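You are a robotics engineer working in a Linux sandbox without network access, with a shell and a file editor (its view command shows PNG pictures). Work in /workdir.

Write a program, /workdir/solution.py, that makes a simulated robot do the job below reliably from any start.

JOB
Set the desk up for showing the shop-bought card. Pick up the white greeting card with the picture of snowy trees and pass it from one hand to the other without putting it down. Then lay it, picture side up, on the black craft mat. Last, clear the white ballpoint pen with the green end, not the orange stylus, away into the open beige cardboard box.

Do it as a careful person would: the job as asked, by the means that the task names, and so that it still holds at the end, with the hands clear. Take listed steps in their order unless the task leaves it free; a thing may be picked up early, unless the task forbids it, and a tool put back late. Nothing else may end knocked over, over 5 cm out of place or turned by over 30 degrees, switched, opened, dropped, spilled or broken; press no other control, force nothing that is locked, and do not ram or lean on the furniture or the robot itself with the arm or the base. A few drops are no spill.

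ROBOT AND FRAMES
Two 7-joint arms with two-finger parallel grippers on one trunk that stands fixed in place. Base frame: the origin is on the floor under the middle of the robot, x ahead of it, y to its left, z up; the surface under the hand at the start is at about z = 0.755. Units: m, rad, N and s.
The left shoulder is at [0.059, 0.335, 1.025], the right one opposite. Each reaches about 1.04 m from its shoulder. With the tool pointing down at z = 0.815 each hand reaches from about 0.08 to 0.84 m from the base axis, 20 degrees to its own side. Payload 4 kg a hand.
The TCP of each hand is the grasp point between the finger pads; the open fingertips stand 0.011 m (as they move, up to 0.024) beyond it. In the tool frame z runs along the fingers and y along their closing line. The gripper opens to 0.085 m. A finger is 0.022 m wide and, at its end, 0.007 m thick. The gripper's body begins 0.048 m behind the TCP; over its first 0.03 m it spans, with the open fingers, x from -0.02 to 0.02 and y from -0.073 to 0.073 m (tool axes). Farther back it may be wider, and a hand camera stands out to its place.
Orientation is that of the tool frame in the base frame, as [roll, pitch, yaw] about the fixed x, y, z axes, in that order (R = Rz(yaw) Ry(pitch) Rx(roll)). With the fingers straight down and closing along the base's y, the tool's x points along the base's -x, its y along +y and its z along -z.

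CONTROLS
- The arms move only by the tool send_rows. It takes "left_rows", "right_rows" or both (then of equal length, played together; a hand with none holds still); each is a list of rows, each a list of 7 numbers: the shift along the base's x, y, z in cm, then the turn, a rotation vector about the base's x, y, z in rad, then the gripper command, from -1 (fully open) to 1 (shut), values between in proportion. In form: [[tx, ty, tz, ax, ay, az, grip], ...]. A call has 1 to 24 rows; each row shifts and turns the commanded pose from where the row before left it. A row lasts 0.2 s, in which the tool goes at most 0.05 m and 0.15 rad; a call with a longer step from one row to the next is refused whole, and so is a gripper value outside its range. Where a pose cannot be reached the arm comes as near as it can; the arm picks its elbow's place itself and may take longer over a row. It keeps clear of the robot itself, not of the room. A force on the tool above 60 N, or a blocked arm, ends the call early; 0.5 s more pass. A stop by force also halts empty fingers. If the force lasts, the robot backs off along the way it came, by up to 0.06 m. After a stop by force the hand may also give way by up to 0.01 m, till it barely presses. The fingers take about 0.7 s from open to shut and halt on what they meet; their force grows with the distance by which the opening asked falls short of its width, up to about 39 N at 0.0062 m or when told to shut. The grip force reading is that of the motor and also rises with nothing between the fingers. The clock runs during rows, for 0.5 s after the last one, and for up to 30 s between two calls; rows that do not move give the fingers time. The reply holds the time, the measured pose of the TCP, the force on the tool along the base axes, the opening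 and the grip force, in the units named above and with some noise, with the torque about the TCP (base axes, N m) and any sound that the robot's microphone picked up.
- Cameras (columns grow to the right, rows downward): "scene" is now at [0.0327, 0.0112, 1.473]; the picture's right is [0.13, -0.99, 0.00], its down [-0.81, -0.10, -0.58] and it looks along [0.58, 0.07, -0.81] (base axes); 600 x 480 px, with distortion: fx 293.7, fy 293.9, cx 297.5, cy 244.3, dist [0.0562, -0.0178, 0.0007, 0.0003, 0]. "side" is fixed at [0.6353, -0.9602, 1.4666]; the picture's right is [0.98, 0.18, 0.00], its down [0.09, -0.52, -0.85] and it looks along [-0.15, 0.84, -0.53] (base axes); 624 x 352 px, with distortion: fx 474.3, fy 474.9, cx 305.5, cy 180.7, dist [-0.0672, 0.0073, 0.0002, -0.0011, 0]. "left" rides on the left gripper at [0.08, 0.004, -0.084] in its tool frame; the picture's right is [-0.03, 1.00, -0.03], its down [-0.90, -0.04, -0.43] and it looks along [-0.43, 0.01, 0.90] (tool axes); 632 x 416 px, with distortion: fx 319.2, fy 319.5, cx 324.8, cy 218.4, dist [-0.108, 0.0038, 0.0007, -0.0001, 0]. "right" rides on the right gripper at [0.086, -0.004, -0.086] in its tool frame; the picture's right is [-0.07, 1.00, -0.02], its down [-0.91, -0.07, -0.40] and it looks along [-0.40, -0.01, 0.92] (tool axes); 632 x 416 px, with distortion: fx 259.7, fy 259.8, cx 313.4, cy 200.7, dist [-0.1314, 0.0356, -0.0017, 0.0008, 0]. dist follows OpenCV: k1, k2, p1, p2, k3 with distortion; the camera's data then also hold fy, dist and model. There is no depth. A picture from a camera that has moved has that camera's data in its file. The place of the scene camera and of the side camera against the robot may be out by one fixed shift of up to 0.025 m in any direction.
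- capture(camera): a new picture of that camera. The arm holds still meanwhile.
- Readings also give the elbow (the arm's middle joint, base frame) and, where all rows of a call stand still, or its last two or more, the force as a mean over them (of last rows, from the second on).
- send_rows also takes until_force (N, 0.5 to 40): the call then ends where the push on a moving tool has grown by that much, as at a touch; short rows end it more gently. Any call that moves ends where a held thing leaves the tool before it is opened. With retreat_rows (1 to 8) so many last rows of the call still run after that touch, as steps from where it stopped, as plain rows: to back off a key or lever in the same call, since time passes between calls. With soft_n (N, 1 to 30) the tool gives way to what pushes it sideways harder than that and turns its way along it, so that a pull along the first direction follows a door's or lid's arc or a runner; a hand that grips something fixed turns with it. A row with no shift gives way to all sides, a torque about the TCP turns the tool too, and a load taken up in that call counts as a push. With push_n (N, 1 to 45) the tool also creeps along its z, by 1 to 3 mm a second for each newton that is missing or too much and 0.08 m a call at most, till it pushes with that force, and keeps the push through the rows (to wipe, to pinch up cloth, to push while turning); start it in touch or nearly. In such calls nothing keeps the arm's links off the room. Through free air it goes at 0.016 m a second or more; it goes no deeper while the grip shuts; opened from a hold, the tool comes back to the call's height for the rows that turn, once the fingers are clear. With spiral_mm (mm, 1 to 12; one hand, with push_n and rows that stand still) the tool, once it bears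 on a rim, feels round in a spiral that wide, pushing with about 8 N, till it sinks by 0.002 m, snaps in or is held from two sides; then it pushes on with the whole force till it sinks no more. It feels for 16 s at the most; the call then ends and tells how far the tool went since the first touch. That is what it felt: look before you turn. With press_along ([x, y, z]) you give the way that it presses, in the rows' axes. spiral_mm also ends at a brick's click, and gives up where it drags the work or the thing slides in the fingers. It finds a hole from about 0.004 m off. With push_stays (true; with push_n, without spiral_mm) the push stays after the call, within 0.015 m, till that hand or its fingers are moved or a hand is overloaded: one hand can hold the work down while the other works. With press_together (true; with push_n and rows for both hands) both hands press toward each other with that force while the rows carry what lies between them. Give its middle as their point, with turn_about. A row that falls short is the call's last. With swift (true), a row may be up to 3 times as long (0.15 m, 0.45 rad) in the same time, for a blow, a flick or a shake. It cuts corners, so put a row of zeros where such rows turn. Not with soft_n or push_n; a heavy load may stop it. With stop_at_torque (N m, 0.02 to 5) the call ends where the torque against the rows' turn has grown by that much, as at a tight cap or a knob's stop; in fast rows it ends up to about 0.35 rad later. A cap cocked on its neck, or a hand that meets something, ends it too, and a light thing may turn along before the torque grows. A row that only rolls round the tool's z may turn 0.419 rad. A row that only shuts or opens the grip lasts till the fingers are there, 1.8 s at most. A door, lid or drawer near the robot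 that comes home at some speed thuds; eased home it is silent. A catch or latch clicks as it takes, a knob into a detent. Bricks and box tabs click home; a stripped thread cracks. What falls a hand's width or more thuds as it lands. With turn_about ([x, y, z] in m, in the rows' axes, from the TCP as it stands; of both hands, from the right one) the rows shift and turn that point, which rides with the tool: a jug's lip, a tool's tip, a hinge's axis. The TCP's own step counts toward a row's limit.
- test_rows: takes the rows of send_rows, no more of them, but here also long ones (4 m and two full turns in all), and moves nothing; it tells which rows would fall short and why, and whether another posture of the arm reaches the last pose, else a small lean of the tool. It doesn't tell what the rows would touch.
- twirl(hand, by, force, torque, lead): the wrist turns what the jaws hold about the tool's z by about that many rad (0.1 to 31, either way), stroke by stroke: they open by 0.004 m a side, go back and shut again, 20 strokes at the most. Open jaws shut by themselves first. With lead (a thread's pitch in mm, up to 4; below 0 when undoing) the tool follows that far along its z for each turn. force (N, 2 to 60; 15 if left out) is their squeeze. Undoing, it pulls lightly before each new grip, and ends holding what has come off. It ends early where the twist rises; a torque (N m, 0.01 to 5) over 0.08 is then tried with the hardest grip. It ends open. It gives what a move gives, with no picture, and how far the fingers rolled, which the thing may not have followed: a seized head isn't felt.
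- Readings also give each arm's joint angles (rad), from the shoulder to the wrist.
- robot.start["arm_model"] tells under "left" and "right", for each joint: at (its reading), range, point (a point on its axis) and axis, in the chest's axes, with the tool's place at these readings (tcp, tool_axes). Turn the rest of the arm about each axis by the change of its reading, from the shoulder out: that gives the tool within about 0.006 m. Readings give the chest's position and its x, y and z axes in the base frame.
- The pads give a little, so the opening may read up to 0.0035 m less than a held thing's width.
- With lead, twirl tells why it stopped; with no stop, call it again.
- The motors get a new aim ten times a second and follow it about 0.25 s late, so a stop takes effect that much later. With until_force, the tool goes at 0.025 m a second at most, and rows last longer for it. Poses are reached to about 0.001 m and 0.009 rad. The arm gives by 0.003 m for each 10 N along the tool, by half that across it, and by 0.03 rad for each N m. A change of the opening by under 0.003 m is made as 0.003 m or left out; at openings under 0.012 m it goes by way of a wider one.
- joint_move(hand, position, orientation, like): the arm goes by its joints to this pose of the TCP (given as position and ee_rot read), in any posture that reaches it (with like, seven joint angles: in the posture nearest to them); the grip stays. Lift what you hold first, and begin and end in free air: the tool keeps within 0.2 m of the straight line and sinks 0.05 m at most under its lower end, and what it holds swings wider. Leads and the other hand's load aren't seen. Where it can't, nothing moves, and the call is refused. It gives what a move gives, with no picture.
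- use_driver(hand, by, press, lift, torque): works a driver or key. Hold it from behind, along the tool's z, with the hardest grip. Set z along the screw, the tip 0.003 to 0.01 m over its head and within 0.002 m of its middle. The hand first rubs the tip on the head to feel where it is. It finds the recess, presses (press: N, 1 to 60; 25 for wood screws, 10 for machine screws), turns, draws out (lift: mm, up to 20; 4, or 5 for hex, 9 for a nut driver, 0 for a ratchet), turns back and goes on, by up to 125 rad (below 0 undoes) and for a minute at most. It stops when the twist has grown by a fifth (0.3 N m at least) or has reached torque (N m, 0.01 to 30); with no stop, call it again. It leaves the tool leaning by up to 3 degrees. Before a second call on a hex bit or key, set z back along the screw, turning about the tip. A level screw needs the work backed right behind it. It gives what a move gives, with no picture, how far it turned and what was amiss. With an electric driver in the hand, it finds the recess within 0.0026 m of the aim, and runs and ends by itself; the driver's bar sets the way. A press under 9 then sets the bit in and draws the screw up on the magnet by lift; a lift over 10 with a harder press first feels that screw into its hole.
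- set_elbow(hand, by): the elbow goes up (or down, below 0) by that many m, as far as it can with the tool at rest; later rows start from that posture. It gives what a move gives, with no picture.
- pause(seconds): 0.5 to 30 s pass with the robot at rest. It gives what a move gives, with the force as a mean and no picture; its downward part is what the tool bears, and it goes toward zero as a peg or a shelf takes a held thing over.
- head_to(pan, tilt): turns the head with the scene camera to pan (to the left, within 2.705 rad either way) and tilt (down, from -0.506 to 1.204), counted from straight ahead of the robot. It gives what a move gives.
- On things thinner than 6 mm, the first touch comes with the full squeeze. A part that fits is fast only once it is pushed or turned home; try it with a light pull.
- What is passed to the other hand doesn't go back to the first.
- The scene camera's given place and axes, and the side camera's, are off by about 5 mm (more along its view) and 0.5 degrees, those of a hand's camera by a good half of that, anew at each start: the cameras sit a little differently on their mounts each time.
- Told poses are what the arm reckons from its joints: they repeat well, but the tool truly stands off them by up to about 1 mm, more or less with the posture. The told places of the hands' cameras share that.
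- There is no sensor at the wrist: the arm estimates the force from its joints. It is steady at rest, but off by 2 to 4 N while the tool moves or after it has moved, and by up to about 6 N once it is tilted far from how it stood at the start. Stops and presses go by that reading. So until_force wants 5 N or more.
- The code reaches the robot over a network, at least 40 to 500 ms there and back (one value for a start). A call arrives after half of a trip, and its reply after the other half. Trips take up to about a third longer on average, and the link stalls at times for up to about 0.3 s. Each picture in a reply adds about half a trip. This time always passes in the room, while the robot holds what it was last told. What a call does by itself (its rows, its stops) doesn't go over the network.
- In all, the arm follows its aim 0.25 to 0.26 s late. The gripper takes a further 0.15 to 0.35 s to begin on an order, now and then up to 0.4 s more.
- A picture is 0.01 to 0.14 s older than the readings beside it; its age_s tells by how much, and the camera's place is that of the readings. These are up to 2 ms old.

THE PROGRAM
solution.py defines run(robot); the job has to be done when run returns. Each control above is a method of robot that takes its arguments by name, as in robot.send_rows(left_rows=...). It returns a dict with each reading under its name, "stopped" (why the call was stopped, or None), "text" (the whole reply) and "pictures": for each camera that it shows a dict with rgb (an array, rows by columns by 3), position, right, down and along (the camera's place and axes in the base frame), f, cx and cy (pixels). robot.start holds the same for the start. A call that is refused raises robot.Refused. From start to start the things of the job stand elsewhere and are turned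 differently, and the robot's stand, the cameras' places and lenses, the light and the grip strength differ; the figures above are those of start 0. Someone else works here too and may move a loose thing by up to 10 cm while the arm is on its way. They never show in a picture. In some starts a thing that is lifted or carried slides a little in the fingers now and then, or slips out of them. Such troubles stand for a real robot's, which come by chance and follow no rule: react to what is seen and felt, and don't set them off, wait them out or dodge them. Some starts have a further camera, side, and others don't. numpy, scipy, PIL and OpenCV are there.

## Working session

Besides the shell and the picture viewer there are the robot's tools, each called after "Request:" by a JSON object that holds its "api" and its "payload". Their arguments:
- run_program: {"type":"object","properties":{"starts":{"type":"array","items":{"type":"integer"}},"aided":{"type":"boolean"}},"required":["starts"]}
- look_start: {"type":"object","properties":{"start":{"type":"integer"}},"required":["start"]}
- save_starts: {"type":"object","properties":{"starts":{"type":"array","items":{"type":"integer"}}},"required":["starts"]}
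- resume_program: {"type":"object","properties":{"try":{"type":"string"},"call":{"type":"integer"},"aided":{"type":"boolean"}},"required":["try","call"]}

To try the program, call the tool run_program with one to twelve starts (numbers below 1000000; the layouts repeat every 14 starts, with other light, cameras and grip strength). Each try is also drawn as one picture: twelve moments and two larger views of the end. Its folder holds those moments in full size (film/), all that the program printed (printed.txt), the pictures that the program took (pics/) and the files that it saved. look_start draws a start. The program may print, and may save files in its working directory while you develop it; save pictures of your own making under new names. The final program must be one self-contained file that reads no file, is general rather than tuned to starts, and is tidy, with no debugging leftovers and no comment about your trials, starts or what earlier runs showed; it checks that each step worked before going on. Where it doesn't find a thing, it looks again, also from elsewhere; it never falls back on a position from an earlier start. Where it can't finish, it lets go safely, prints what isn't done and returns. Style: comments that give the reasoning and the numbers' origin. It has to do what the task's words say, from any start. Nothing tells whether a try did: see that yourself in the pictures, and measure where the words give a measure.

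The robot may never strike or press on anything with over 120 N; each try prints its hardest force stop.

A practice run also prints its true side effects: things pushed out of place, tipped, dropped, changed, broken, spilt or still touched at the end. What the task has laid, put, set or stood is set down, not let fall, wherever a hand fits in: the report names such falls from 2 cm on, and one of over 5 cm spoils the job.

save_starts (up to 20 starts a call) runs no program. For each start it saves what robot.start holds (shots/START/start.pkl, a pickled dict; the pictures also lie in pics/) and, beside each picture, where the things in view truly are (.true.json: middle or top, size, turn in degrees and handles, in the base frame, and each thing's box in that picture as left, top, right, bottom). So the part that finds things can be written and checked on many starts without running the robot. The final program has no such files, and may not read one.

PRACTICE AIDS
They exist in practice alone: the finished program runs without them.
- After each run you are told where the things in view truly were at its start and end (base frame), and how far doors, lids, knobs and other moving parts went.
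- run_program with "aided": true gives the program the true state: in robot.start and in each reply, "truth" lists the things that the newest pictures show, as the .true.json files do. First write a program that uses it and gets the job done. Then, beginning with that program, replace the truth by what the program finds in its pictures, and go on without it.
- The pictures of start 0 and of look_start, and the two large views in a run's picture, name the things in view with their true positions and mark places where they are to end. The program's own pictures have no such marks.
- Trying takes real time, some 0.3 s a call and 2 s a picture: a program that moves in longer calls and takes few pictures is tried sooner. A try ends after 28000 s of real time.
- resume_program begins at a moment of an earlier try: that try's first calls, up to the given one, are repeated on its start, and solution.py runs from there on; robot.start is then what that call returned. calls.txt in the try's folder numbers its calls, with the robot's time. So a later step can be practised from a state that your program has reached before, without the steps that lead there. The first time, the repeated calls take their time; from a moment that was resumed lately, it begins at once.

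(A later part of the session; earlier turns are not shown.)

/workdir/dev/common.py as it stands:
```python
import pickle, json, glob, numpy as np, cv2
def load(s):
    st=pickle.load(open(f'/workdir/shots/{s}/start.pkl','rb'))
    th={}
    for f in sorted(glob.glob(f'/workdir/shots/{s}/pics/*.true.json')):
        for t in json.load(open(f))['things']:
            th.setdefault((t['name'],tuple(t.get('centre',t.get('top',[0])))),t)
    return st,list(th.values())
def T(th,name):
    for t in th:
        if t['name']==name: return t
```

View /workdir/pics/scenes0.png

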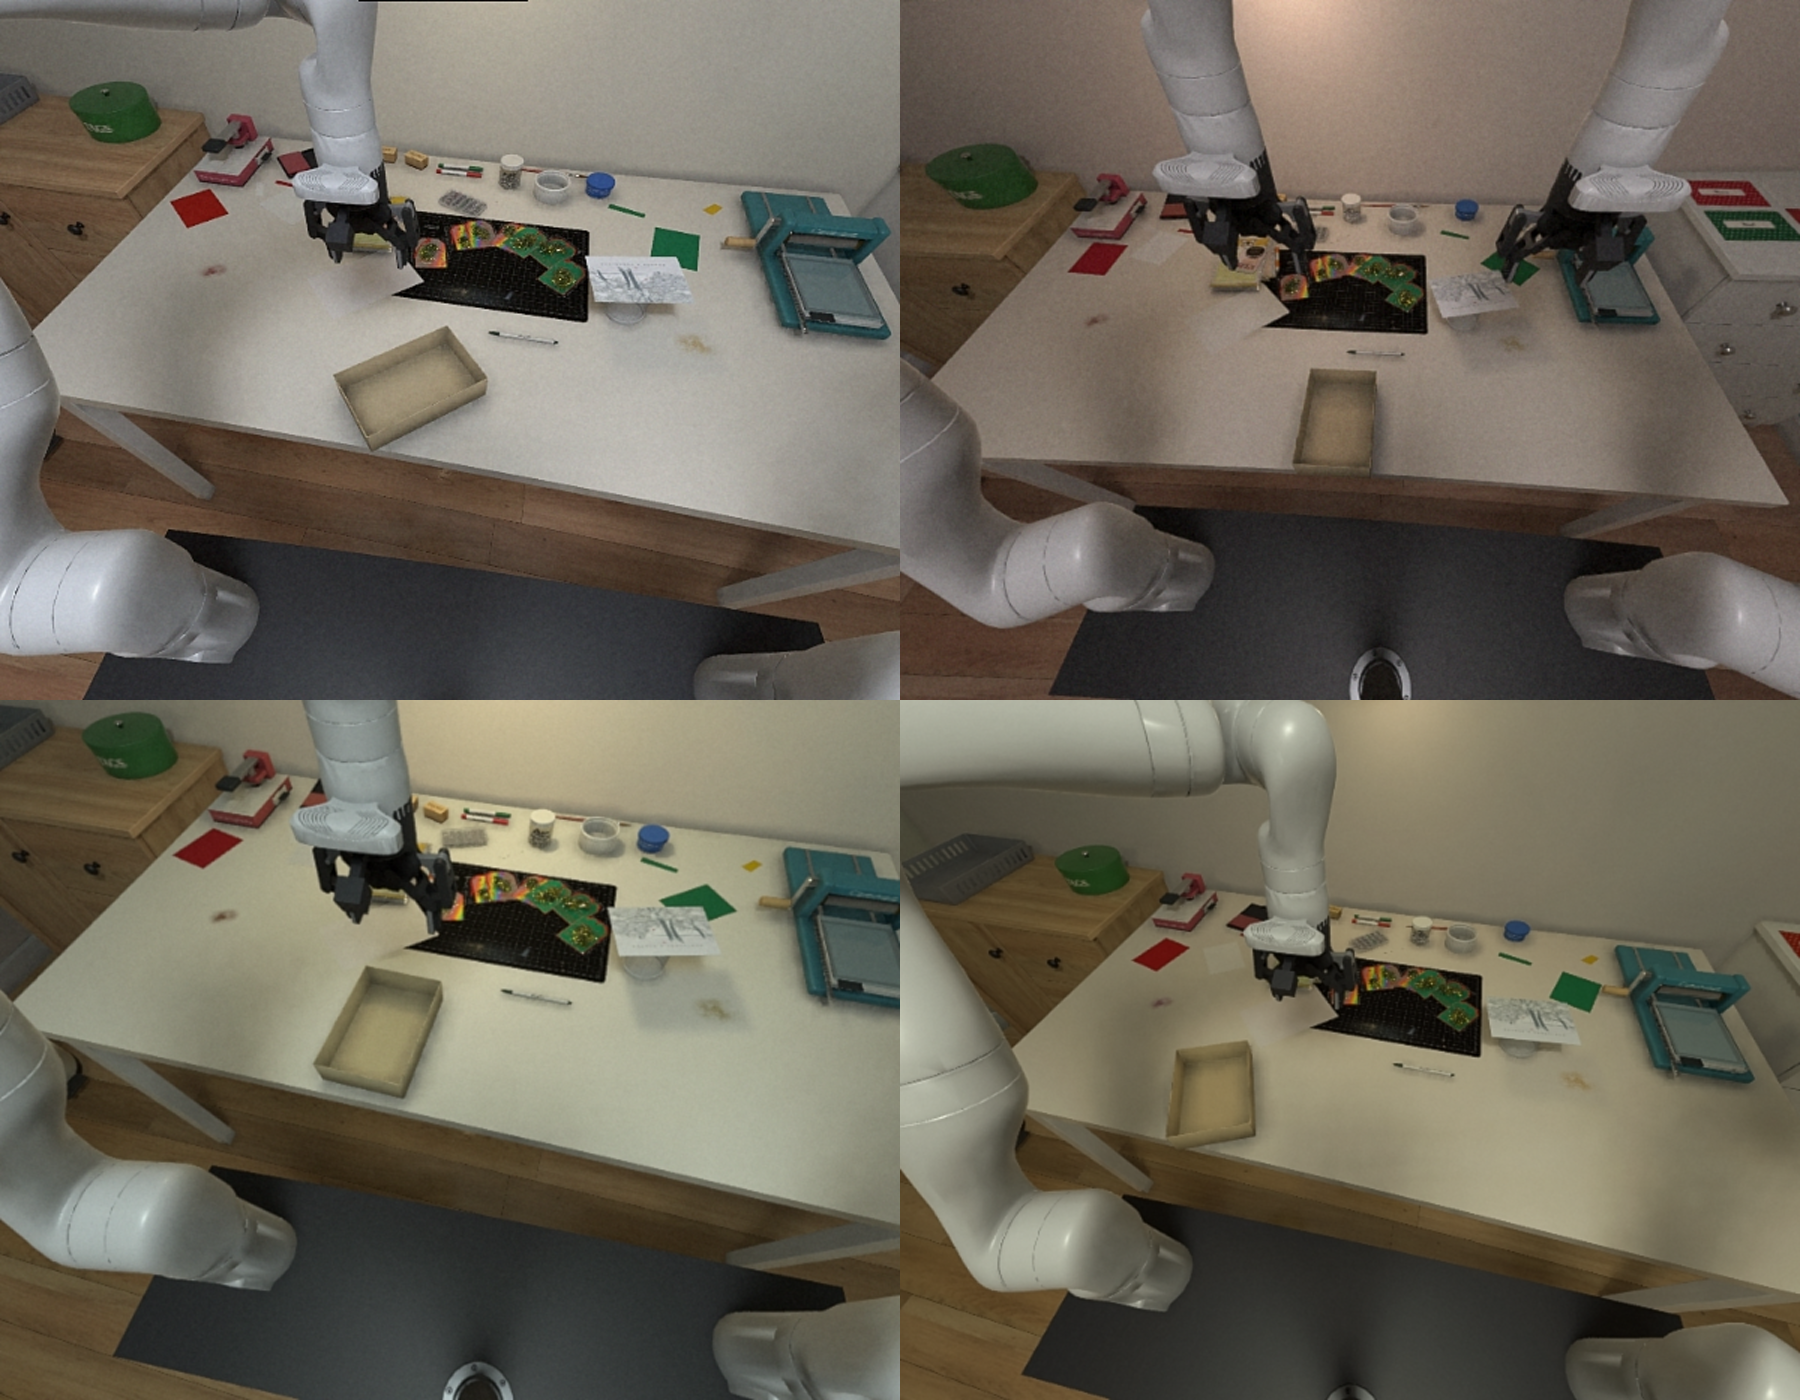

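View /workdir/pics/scenes4.png

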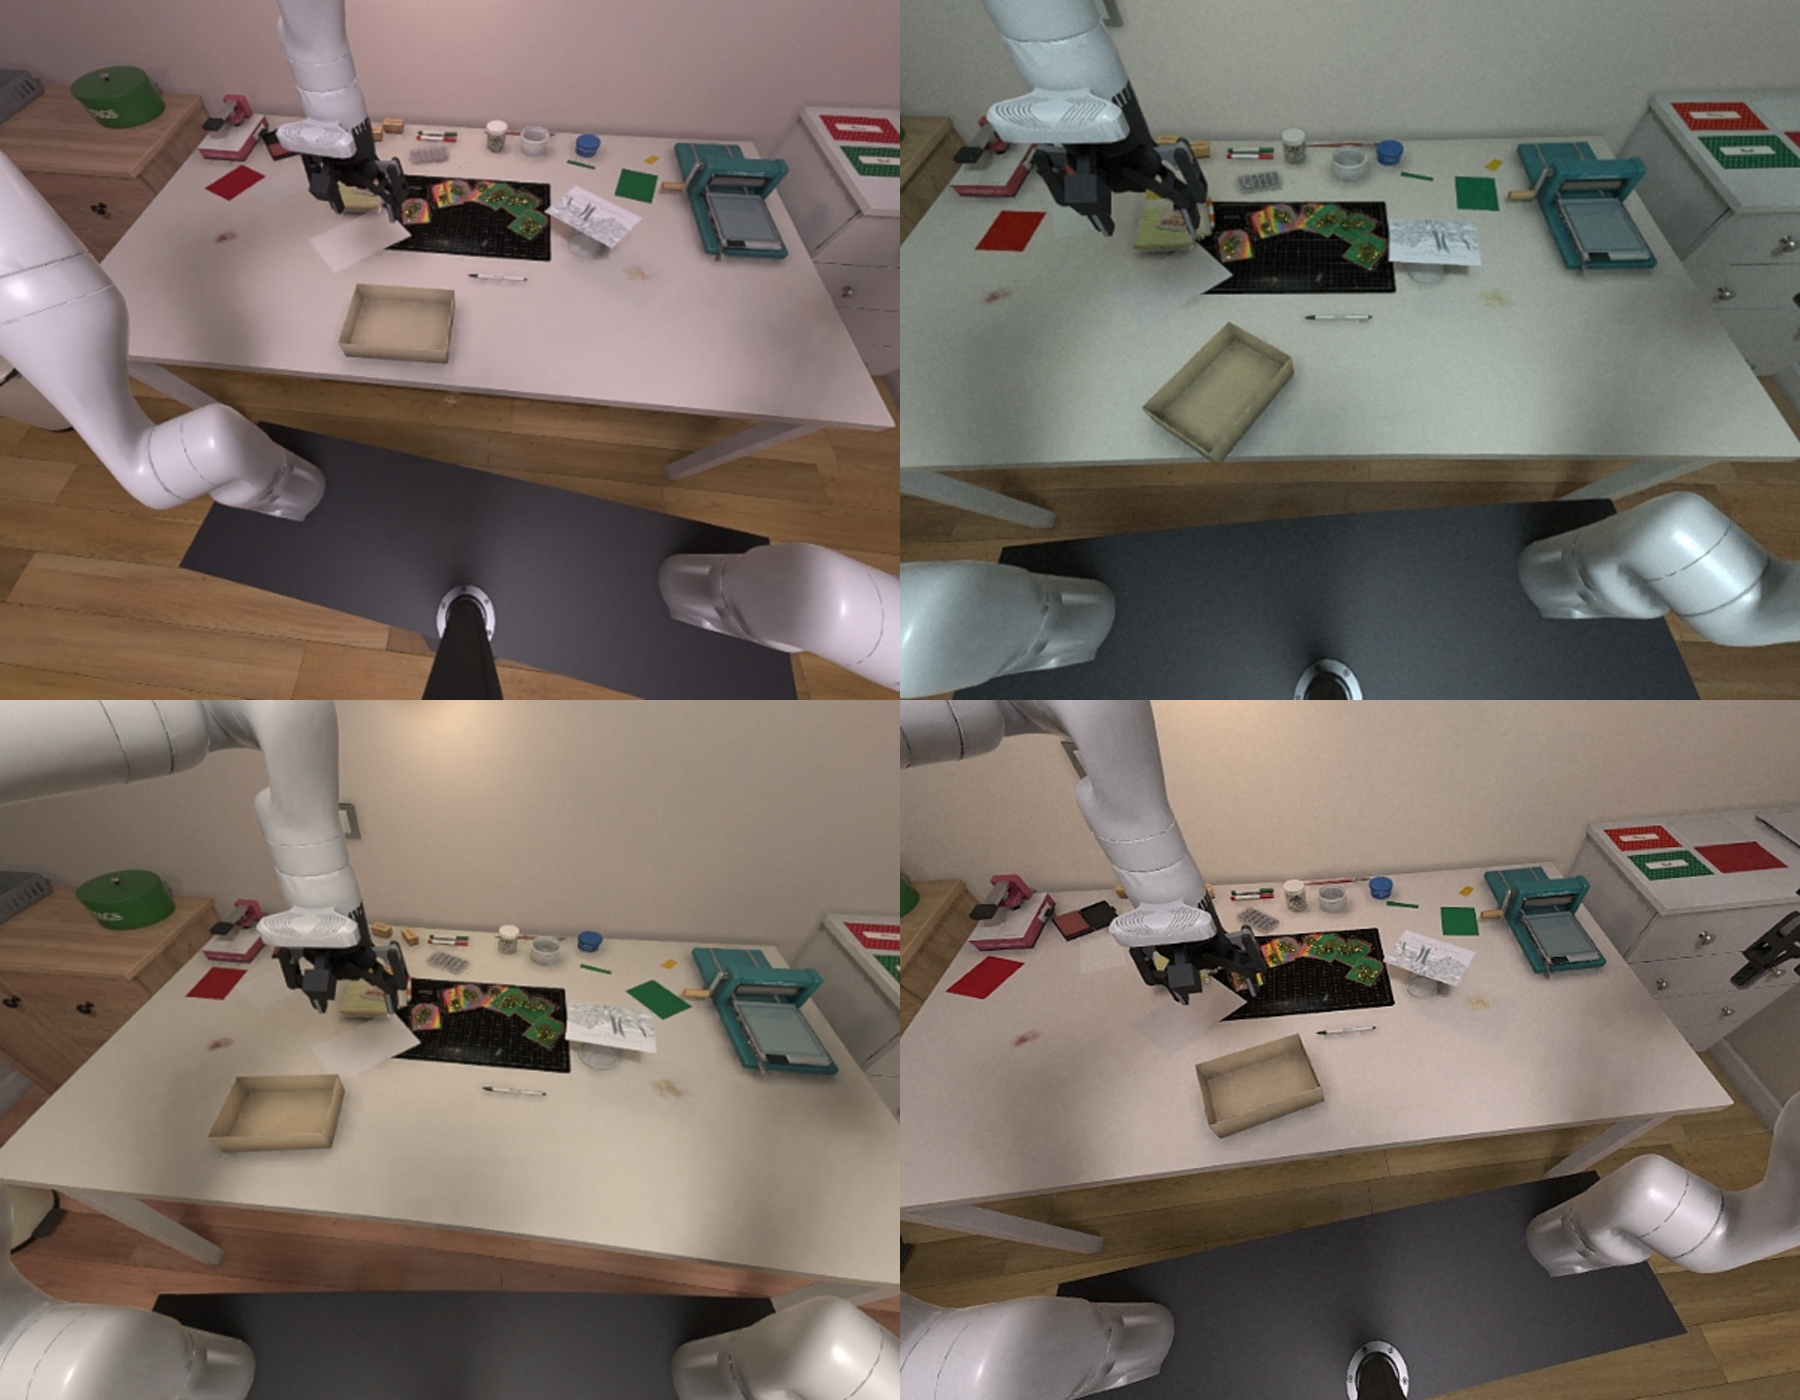

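View /workdir/pics/scenes8.png

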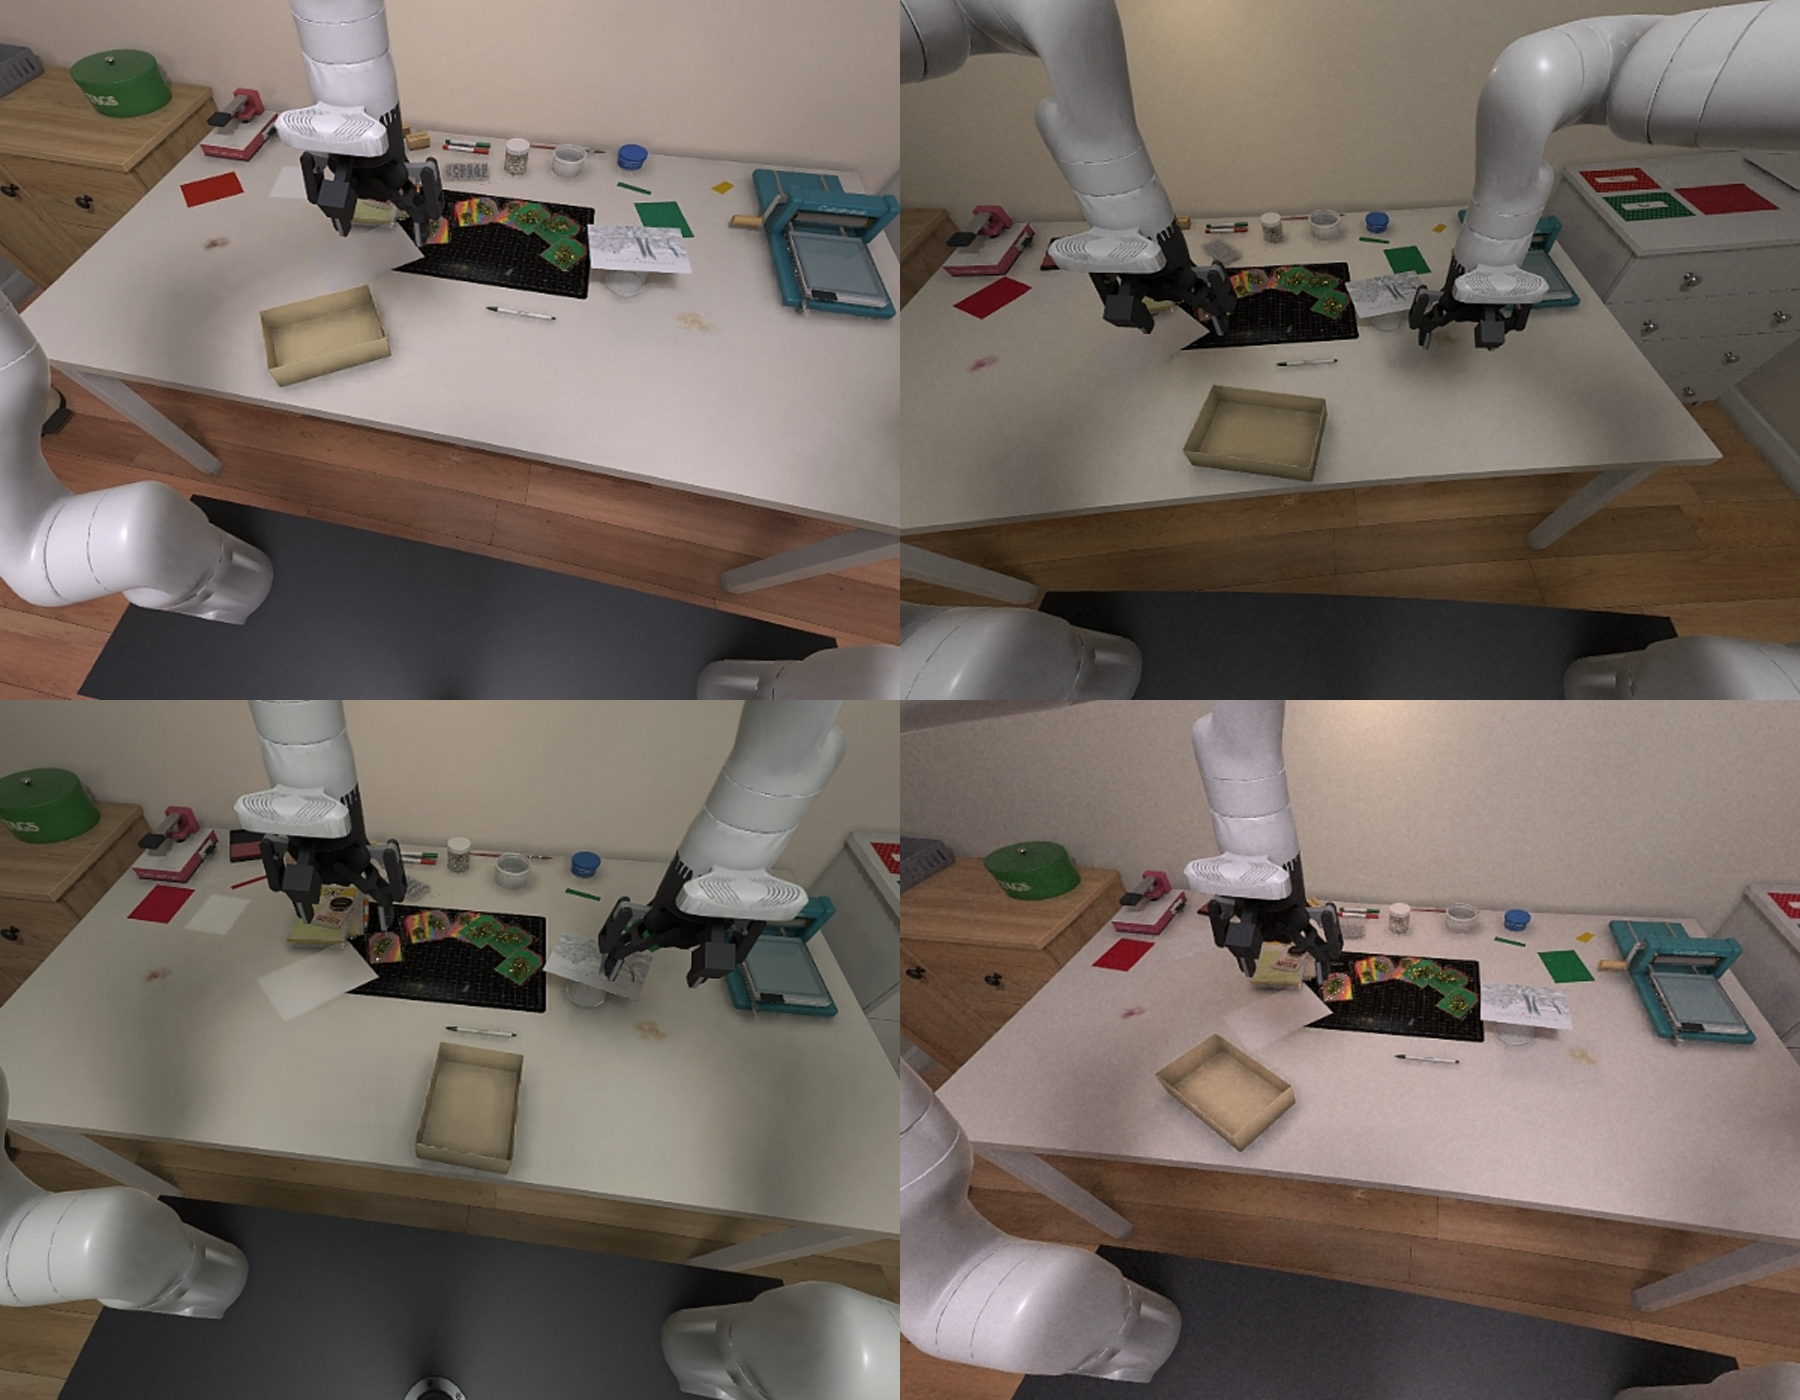

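View /workdir/pics/scenes12.png

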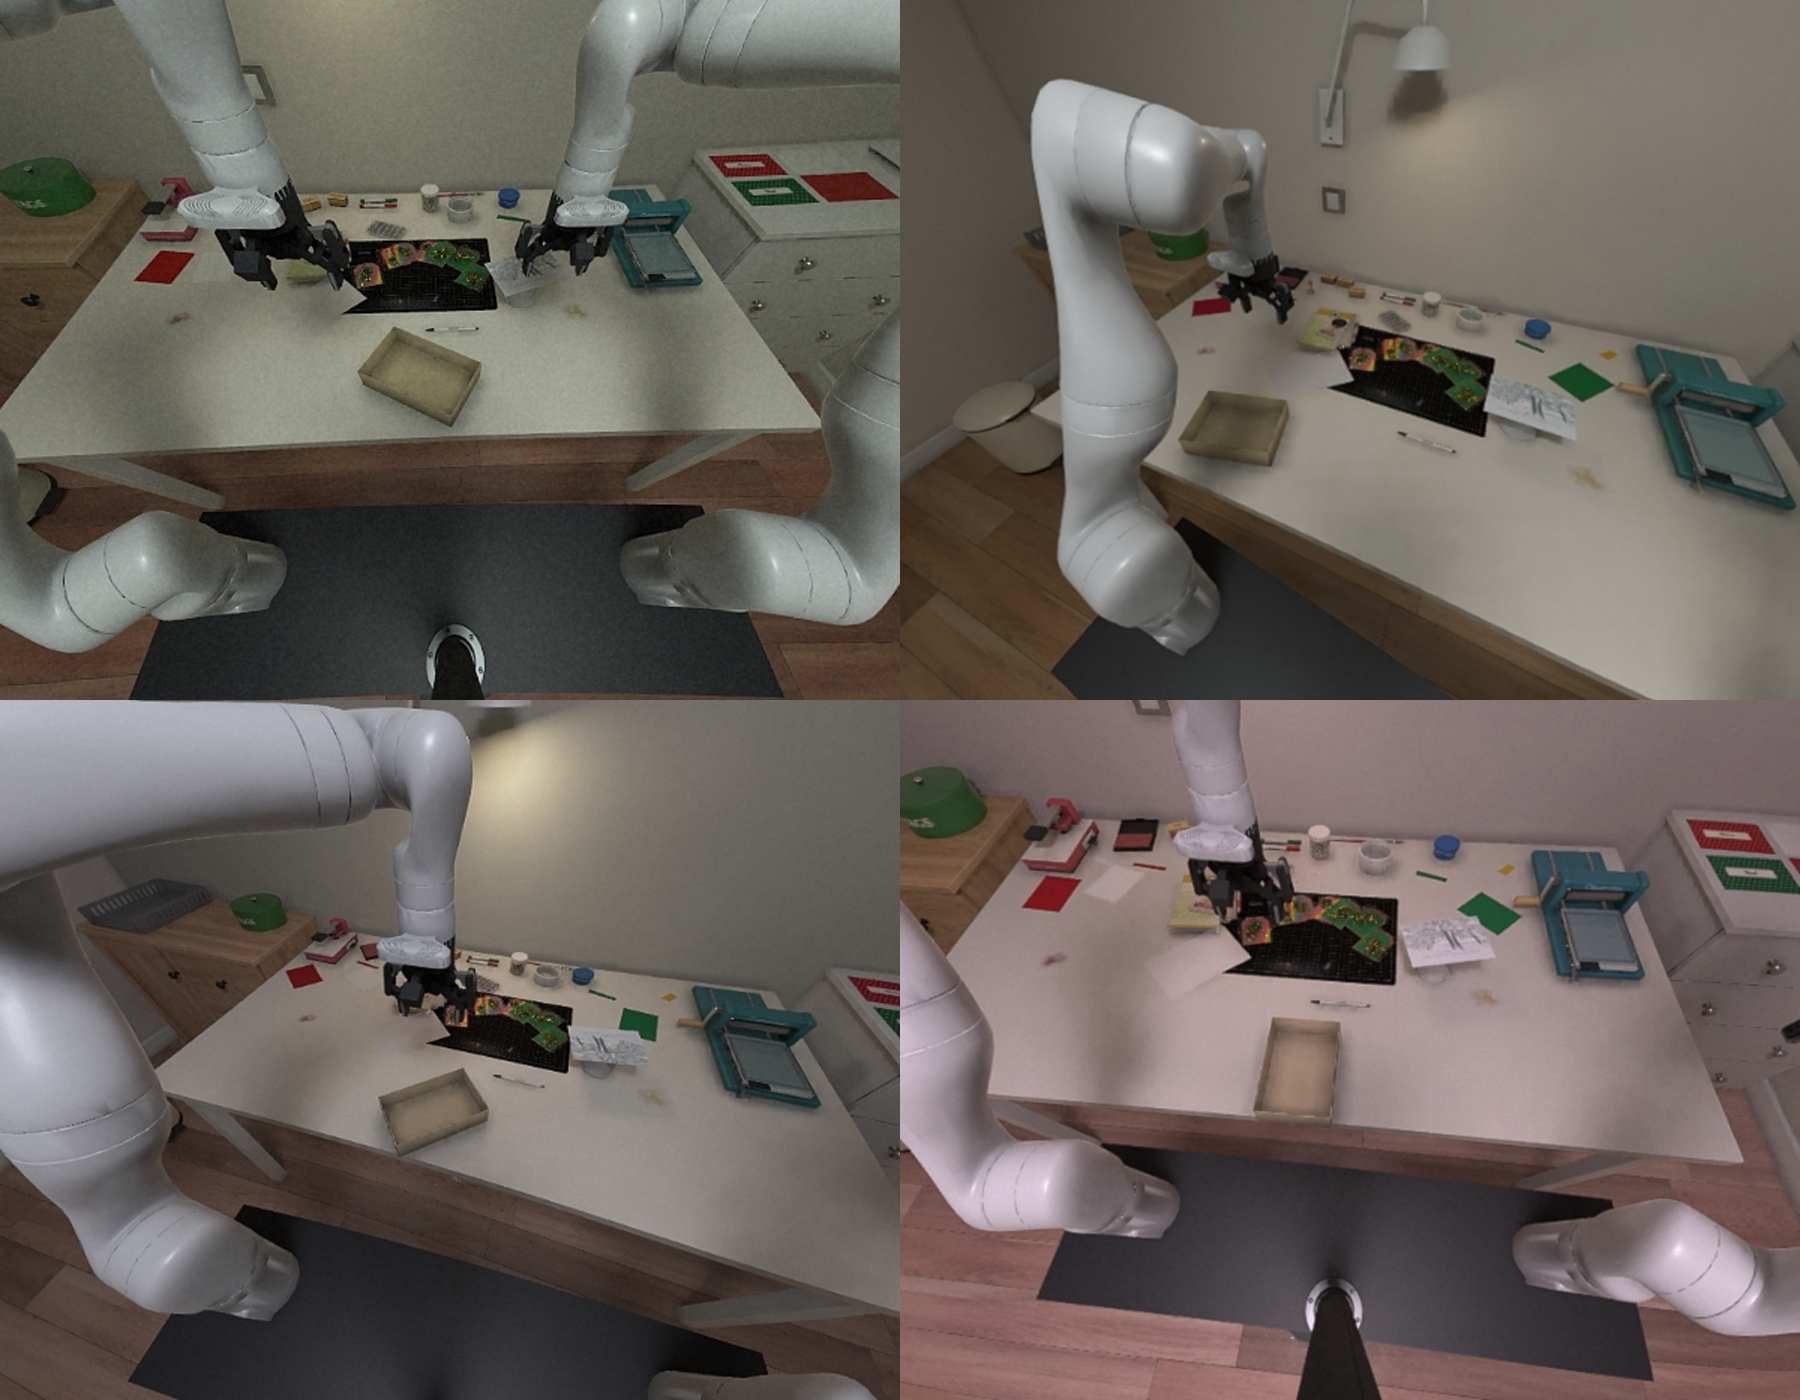

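```bash
cd /workdir/dev && python3 -c "
from common import *
st,th=load(12)
print(T(th,'cover of the winter card'));print(T(th,'pen pot'))
st,th=load(16)
print(T(th,'press bed'))
ims=[]
for s,c in [(12,'right'),(10,'right'),(13,'left'),(16,'side'),(15,'left'),(4,'side')]:
    st,th=load(s)
    im=st['pictures'][c]['rgb'][...,::-1]
    ims.append(cv2.resize(im,(900,560),interpolation=cv2.INTER_CUBIC))
cv2.imwrite(f'/workdir/pics/v.png',np.vstack([np.hstack(ims[:2]),np.hstack(ims[2:4]),np.hstack(ims[4:])]))
from scipy.spatial.transform import Rotation as R
for s in range(20):
    st,th=load(s)
    o=[]
    for h in ('left','right'):
        Rm=R.from_euler('xyz',st[h+'_ee_rot']).as_matrix(); p=st['pictures'][h]
        o+=[np.round(Rm.T@(p['position']-st[h+'_position']),3),np.round(Rm.T@p['along'],2)]
    print(s,*o,st['pictures']['scene']['position'],st['pictures']['side']['position'],{p['model'] for p in st['pictures'].values()})
"
cat > kin.py <<'E'
import numpy as np, pickle
from scipy.spatial.transform import Rotation as R
from scipy.optimize import least_squares
st=pickle.load(open('/workdir/shots/0/start.pkl','rb'))
M=st['arm_model']; C=np.array(st['chest position'])
def fk(h,q):
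    m=M[h]; Rm=np.eye(3); t=np.zeros(3); pts=[]
    for i in range(7):
        p=np.array(m['point'][i]); a=np.array(m['axis'][i])
        pts.append(Rm@p+t+C)
        r=R.from_rotvec(a/np.linalg.norm(a)*(q[i]-m['at'][i])).as_matrix()
        t=Rm@(p-r@p)+t; Rm=Rm@r
    return Rm@np.array(m['tcp'])+t+C, Rm@np.array(m['tool_axes']).T, np.array(pts)
def ik(h,p,Rm,q0,w=0.01):
    lo,hi=np.array(M[h]['range']).T
    def f(q):
        a,b,pts=fk(h,q)
        return np.r_[a-p,0.3*R.from_matrix(b@Rm.T).as_rotvec(),w*(q-q0)*0.1]
    r=least_squares(f,np.clip(q0,lo+1e-3,hi-1e-3),bounds=(lo,hi))
    return r.x,np.linalg.norm(r.fun[:6])
def level(az,up,pitch=0):
    z=np.array([np.cos(az)*np.cos(pitch),np.sin(az)*np.cos(pitch),-np.sin(pitch)])
    x=up*np.array([-np.sin(az),np.cos(az),0])
    return np.c_[x,np.cross(z,x),z]
def path(h,q,p1,R1,n=15):
    p0,R0,_=fk(h,q); rv=R.from_matrix(R1@R0.T).as_rotvec(); worst=0
    for t in np.linspace(0,1,n+1)[1:]:
        q,e=ik(h,p0+(p1-p0)*t,R.from_rotvec(rv*t).as_matrix()@R0,q); worst=max(worst,e)
    return q,worst
if __name__=='__main__':
    np.set_printoptions(precision=2,suppress=True)
    for h,p,azs in [('right',[0.63,-0.33,0.85],(0,30,45,60)),('right',[0.6,0.05,0.95],(30,45,70)),('left',[0.65,0.15,0.95],(-90,-60))]:
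        for az in azs:
            for up in (1,-1):
                q,e=path(h,np.array(M[h]['at']),np.array(p),level(np.radians(az),up))
                print(h,p,az,up,q,round(e,4),fk(h,q)[2][3])
E
python3 kin.py
```

```text
{'name': 'cover of the winter card', 'centre': [0.702, -0.197, 0.852], 'handles': [[0.645, -0.219, 0.852]], 'moves': 'turns', 'axis': [-0.35, 0.93, 0.0], 'pivot': [0.762, -0.174, 0.852], 'now': -0.0, 'shut_open': [0.0, 170.0], 'box': [41, 262, 162, 329]}
{'name': 'pen pot', 'centre': [0.699, -0.193, 0.802], 'size': [0.078, 0.078, 0.098], 'yaw': -70.0, 'tilt': 0, 'foot_top_z': [0.753, 0.852], 'box': [108, 249, 151, 283]}
{'name': 'press bed', 'centre': [0.773, -0.597, 0.792], 'moves': 'slides', 'axis': [1.0, -0.06, 0.0], 'now': 0.0, 'shut_open': [0.0, 0.25], 'box': [-24, 283, 36, 327]}
0 [ 0.081  0.004 -0.083] [-0.43  0.01  0.9 ] [ 0.087 -0.004 -0.086] [-0.4  -0.01  0.92] [0.0327 0.0112 1.473 ] [ 0.6353 -0.9602  1.4666] {'radial'}
1 [ 0.076  0.004 -0.079] [-0.45 -0.04  0.89] [ 0.083  0.    -0.084] [-0.44 -0.03  0.9 ] [0.0308 0.0064 1.4705] [ 0.7553 -0.4153  1.6607] {'radial'}
2 [ 0.075  0.002 -0.081] [-0.46  0.02  0.89] [ 0.075  0.004 -0.079] [-0.44  0.06  0.89] [0.026  0.0151 1.4669] [0.8985 0.4277 1.6626] {'radial'}
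3 [ 0.081  0.    -0.08 ] [-0.49 -0.02  0.87] [ 0.083  0.004 -0.082] [-0.48 -0.07  0.87] [0.0365 0.0178 1.4786] [0.8955 1.0802 1.6539] {'radial'}
4 [ 0.077  0.001 -0.079] [-0.5  -0.01  0.86] [ 0.082  0.001 -0.08 ] [-0.45 -0.03  0.89] [0.0247 0.0177 1.4662] [0.8251 0.6911 1.4905] {'radial'}
5 [ 0.076 -0.006 -0.08 ] [-0.47  0.02  0.88] [ 0.079  0.    -0.081] [-0.49  0.02  0.87] [ 0.0289 -0.0068  1.4687] [ 0.939  -0.7177  1.5946] {'radial'}
6 [ 0.08   0.005 -0.085] [-0.51 -0.05  0.86] [ 0.081 -0.003 -0.081] [-0.41 -0.06  0.91] [4.1200e-02 8.0000e-04 1.4824e+00] [1.0832 0.165  1.7666] {'radial'}
7 [ 0.08  -0.    -0.083] [-0.41 -0.02  0.91] [ 0.077  0.    -0.08 ] [-0.48  0.05  0.87] [ 0.0274 -0.0162  1.4685] [ 0.8569 -0.797   1.5865] {'radial'}
8 [ 0.076  0.004 -0.084] [-0.51 -0.06  0.86] [ 0.081 -0.005 -0.079] [-0.45 -0.03  0.89] [0.0312 0.0183 1.4726] [0.8832 0.6495 1.6457] {'radial'}
9 [ 0.083 -0.006 -0.079] [-0.39 -0.07  0.92] [ 0.084 -0.003 -0.086] [-0.42  0.06  0.91] [0.0388 0.003  1.4794] [ 0.9896 -0.2755  1.6409] {'radial'}
10 [ 0.081 -0.004 -0.082] [-0.43  0.05  0.9 ] [ 0.078  0.    -0.083] [-0.48  0.06  0.87] [0.0304 0.0106 1.4705] [ 1.0525 -0.3893  1.5375] {'radial'}
11 [ 0.08  -0.003 -0.08 ] [-0.46 -0.06  0.89] [ 0.083 -0.002 -0.085] [-0.49 -0.01  0.87] [0.0391 0.0143 1.481 ] [1.0118 0.7683 1.4761] {'radial'}
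12 [ 0.08  -0.003 -0.081] [-0.49  0.02  0.87] [ 0.084  0.001 -0.081] [-0.49  0.01  0.87] [ 0.0316 -0.0018  1.4711] [1.0735 0.2155 1.6382] {'radial'}
13 [ 0.082  0.004 -0.085] [-0.42 -0.03  0.91] [ 0.076  0.006 -0.083] [-0.48  0.05  0.88] [0.0371 0.0497 1.4951] [ 0.8453 -0.7547  1.5845] {'radial'}
14 [ 0.086 -0.004 -0.086] [-0.36 -0.01  0.93] [ 0.085 -0.003 -0.084] [-0.36 -0.03  0.93] [0.0396 0.0228 1.4839] [ 1.0714 -0.493   1.6828] {'radial'}
15 [ 0.08  -0.    -0.081] [-0.36 -0.05  0.93] [ 0.078 -0.005 -0.086] [-0.5   0.03  0.86] [0.0209 0.0089 1.4616] [ 0.5929 -1.1875  1.6053] {'radial'}
16 [ 0.081 -0.004 -0.08 ] [-0.51 -0.01  0.86] [ 0.083 -0.006 -0.084] [-0.43  0.03  0.9 ] [0.0355 0.0086 1.4759] [ 0.1937 -0.6407  1.7308] {'radial'}
17 [ 0.079  0.    -0.079] [-0.42 -0.04  0.91] [ 0.081  0.003 -0.083] [-0.37  0.05  0.93] [0.0249 0.0105 1.4652] [0.8662 0.7499 1.5043] {'radial'}
18 [ 0.076 -0.004 -0.084] [-0.48  0.04  0.88] [ 0.081  0.002 -0.079] [-0.48 -0.    0.88] [0.037  0.0253 1.4814] [0.876  0.6151 1.5799] {'radial'}
19 [ 0.083  0.003 -0.085] [-0.45  0.04  0.89] [ 0.077 -0.003 -0.081] [-0.43 -0.04  0.9 ] [ 0.0236 -0.0059  1.4636] [ 1.0577 -0.2078  1.6392] {'radial'}
right [0.63, -0.33, 0.85] 0 1 [-0.35  1.41 -0.4   2.3  -2.85  1.99 -1.05] 0.0 [ 0.45 -0.48  1.1 ]
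right [0.63, -0.33, 0.85] 0 -1 [-2.33 -1.8  -2.09  2.29 -0.52 -1.59 -2.93] 0.0282 [ 0.33 -0.02  0.92]
right [0.63, -0.33, 0.85] 30 1 [-0.74  1.3  -0.33  2.08 -2.04  1.38 -1.24] 0.0 [ 0.36 -0.61  1.14]
right [0.63, -0.33, 0.85] 30 -1 [-1.24  1.75 -1.05  2.06 -2.06  0.55  2.41] 0.0205 [ 0.19 -0.72  0.95]
right [0.63, -0.33, 0.85] 45 1 [-0.81  1.28 -0.34  1.85 -1.65  1.24 -1.57] 0.0 [ 0.34 -0.62  1.15]
right [0.63, -0.33, 0.85] 45 -1 [-0.71  1.25 -0.2   1.85 -1.71  1.38  1.55] 0.0002 [ 0.36 -0.59  1.16]
right [0.63, -0.33, 0.85] 60 1 [-0.78  1.31 -0.33  1.57 -1.31  1.32 -1.91] 0.0 [ 0.34 -0.62  1.14]
right [0.63, -0.33, 0.85] 60 -1 [-0.62  1.27 -0.06  1.58 -1.48  1.53  1.27] 0.0 [ 0.39 -0.57  1.15]
right [0.6, 0.05, 0.95] 30 1 [-0.05  2.2  -1.88  2.13 -2.82  1.36  0.56] 0.0029 [ 0.4  -0.36  0.78]
right [0.6, 0.05, 0.95] 30 -1 [-1.77 -1.36 -2.03  2.13 -0.22 -1.29 -2.62] 0.0 [0.13 0.08 1.11]
right [0.6, 0.05, 0.95] 45 1 [ 0.21  1.01 -0.35  2.12 -2.77  1.43 -1.31] 0.0 [ 0.41 -0.26  1.25]
right [0.6, 0.05, 0.95] 45 -1 [-0.2   1.35 -1.    2.11  0.39 -1.18 -0.66] 0.0195 [ 0.46 -0.42  1.12]
right [0.6, 0.05, 0.95] 70 1 [-0.12  1.08 -0.48  1.84 -1.97  1.08 -1.64] 0.0 [ 0.43 -0.38  1.22]
right [0.6, 0.05, 0.95] 70 -1 [-2.39 -1.27 -2.18  1.83 -2.59  2.02  0.73] 0.0181 [ 0.34 -0.04  1.14]
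left [0.65, 0.15, 0.95] -90 1 [-0.68  1.57 -1.26  1.18 -0.27  1.11  0.32] 0.0371 [0.38 0.6  1.03]
left [0.65, 0.15, 0.95] -90 -1 [-0.68  1.84 -1.77  1.18  0.36  1.11  3.05] 0.0 [0.37 0.6  0.92]
left [0.65, 0.15, 0.95] -60 1 [-0.89  1.48 -1.43  1.84  3.05 -0.1   3.05] 0.0685 [0.31 0.66 1.07]
left [0.65, 0.15, 0.95] -60 -1 [-0.92  1.79 -1.53  1.82  0.31  0.14  3.05] 0.0 [0.3  0.66 0.94]
```

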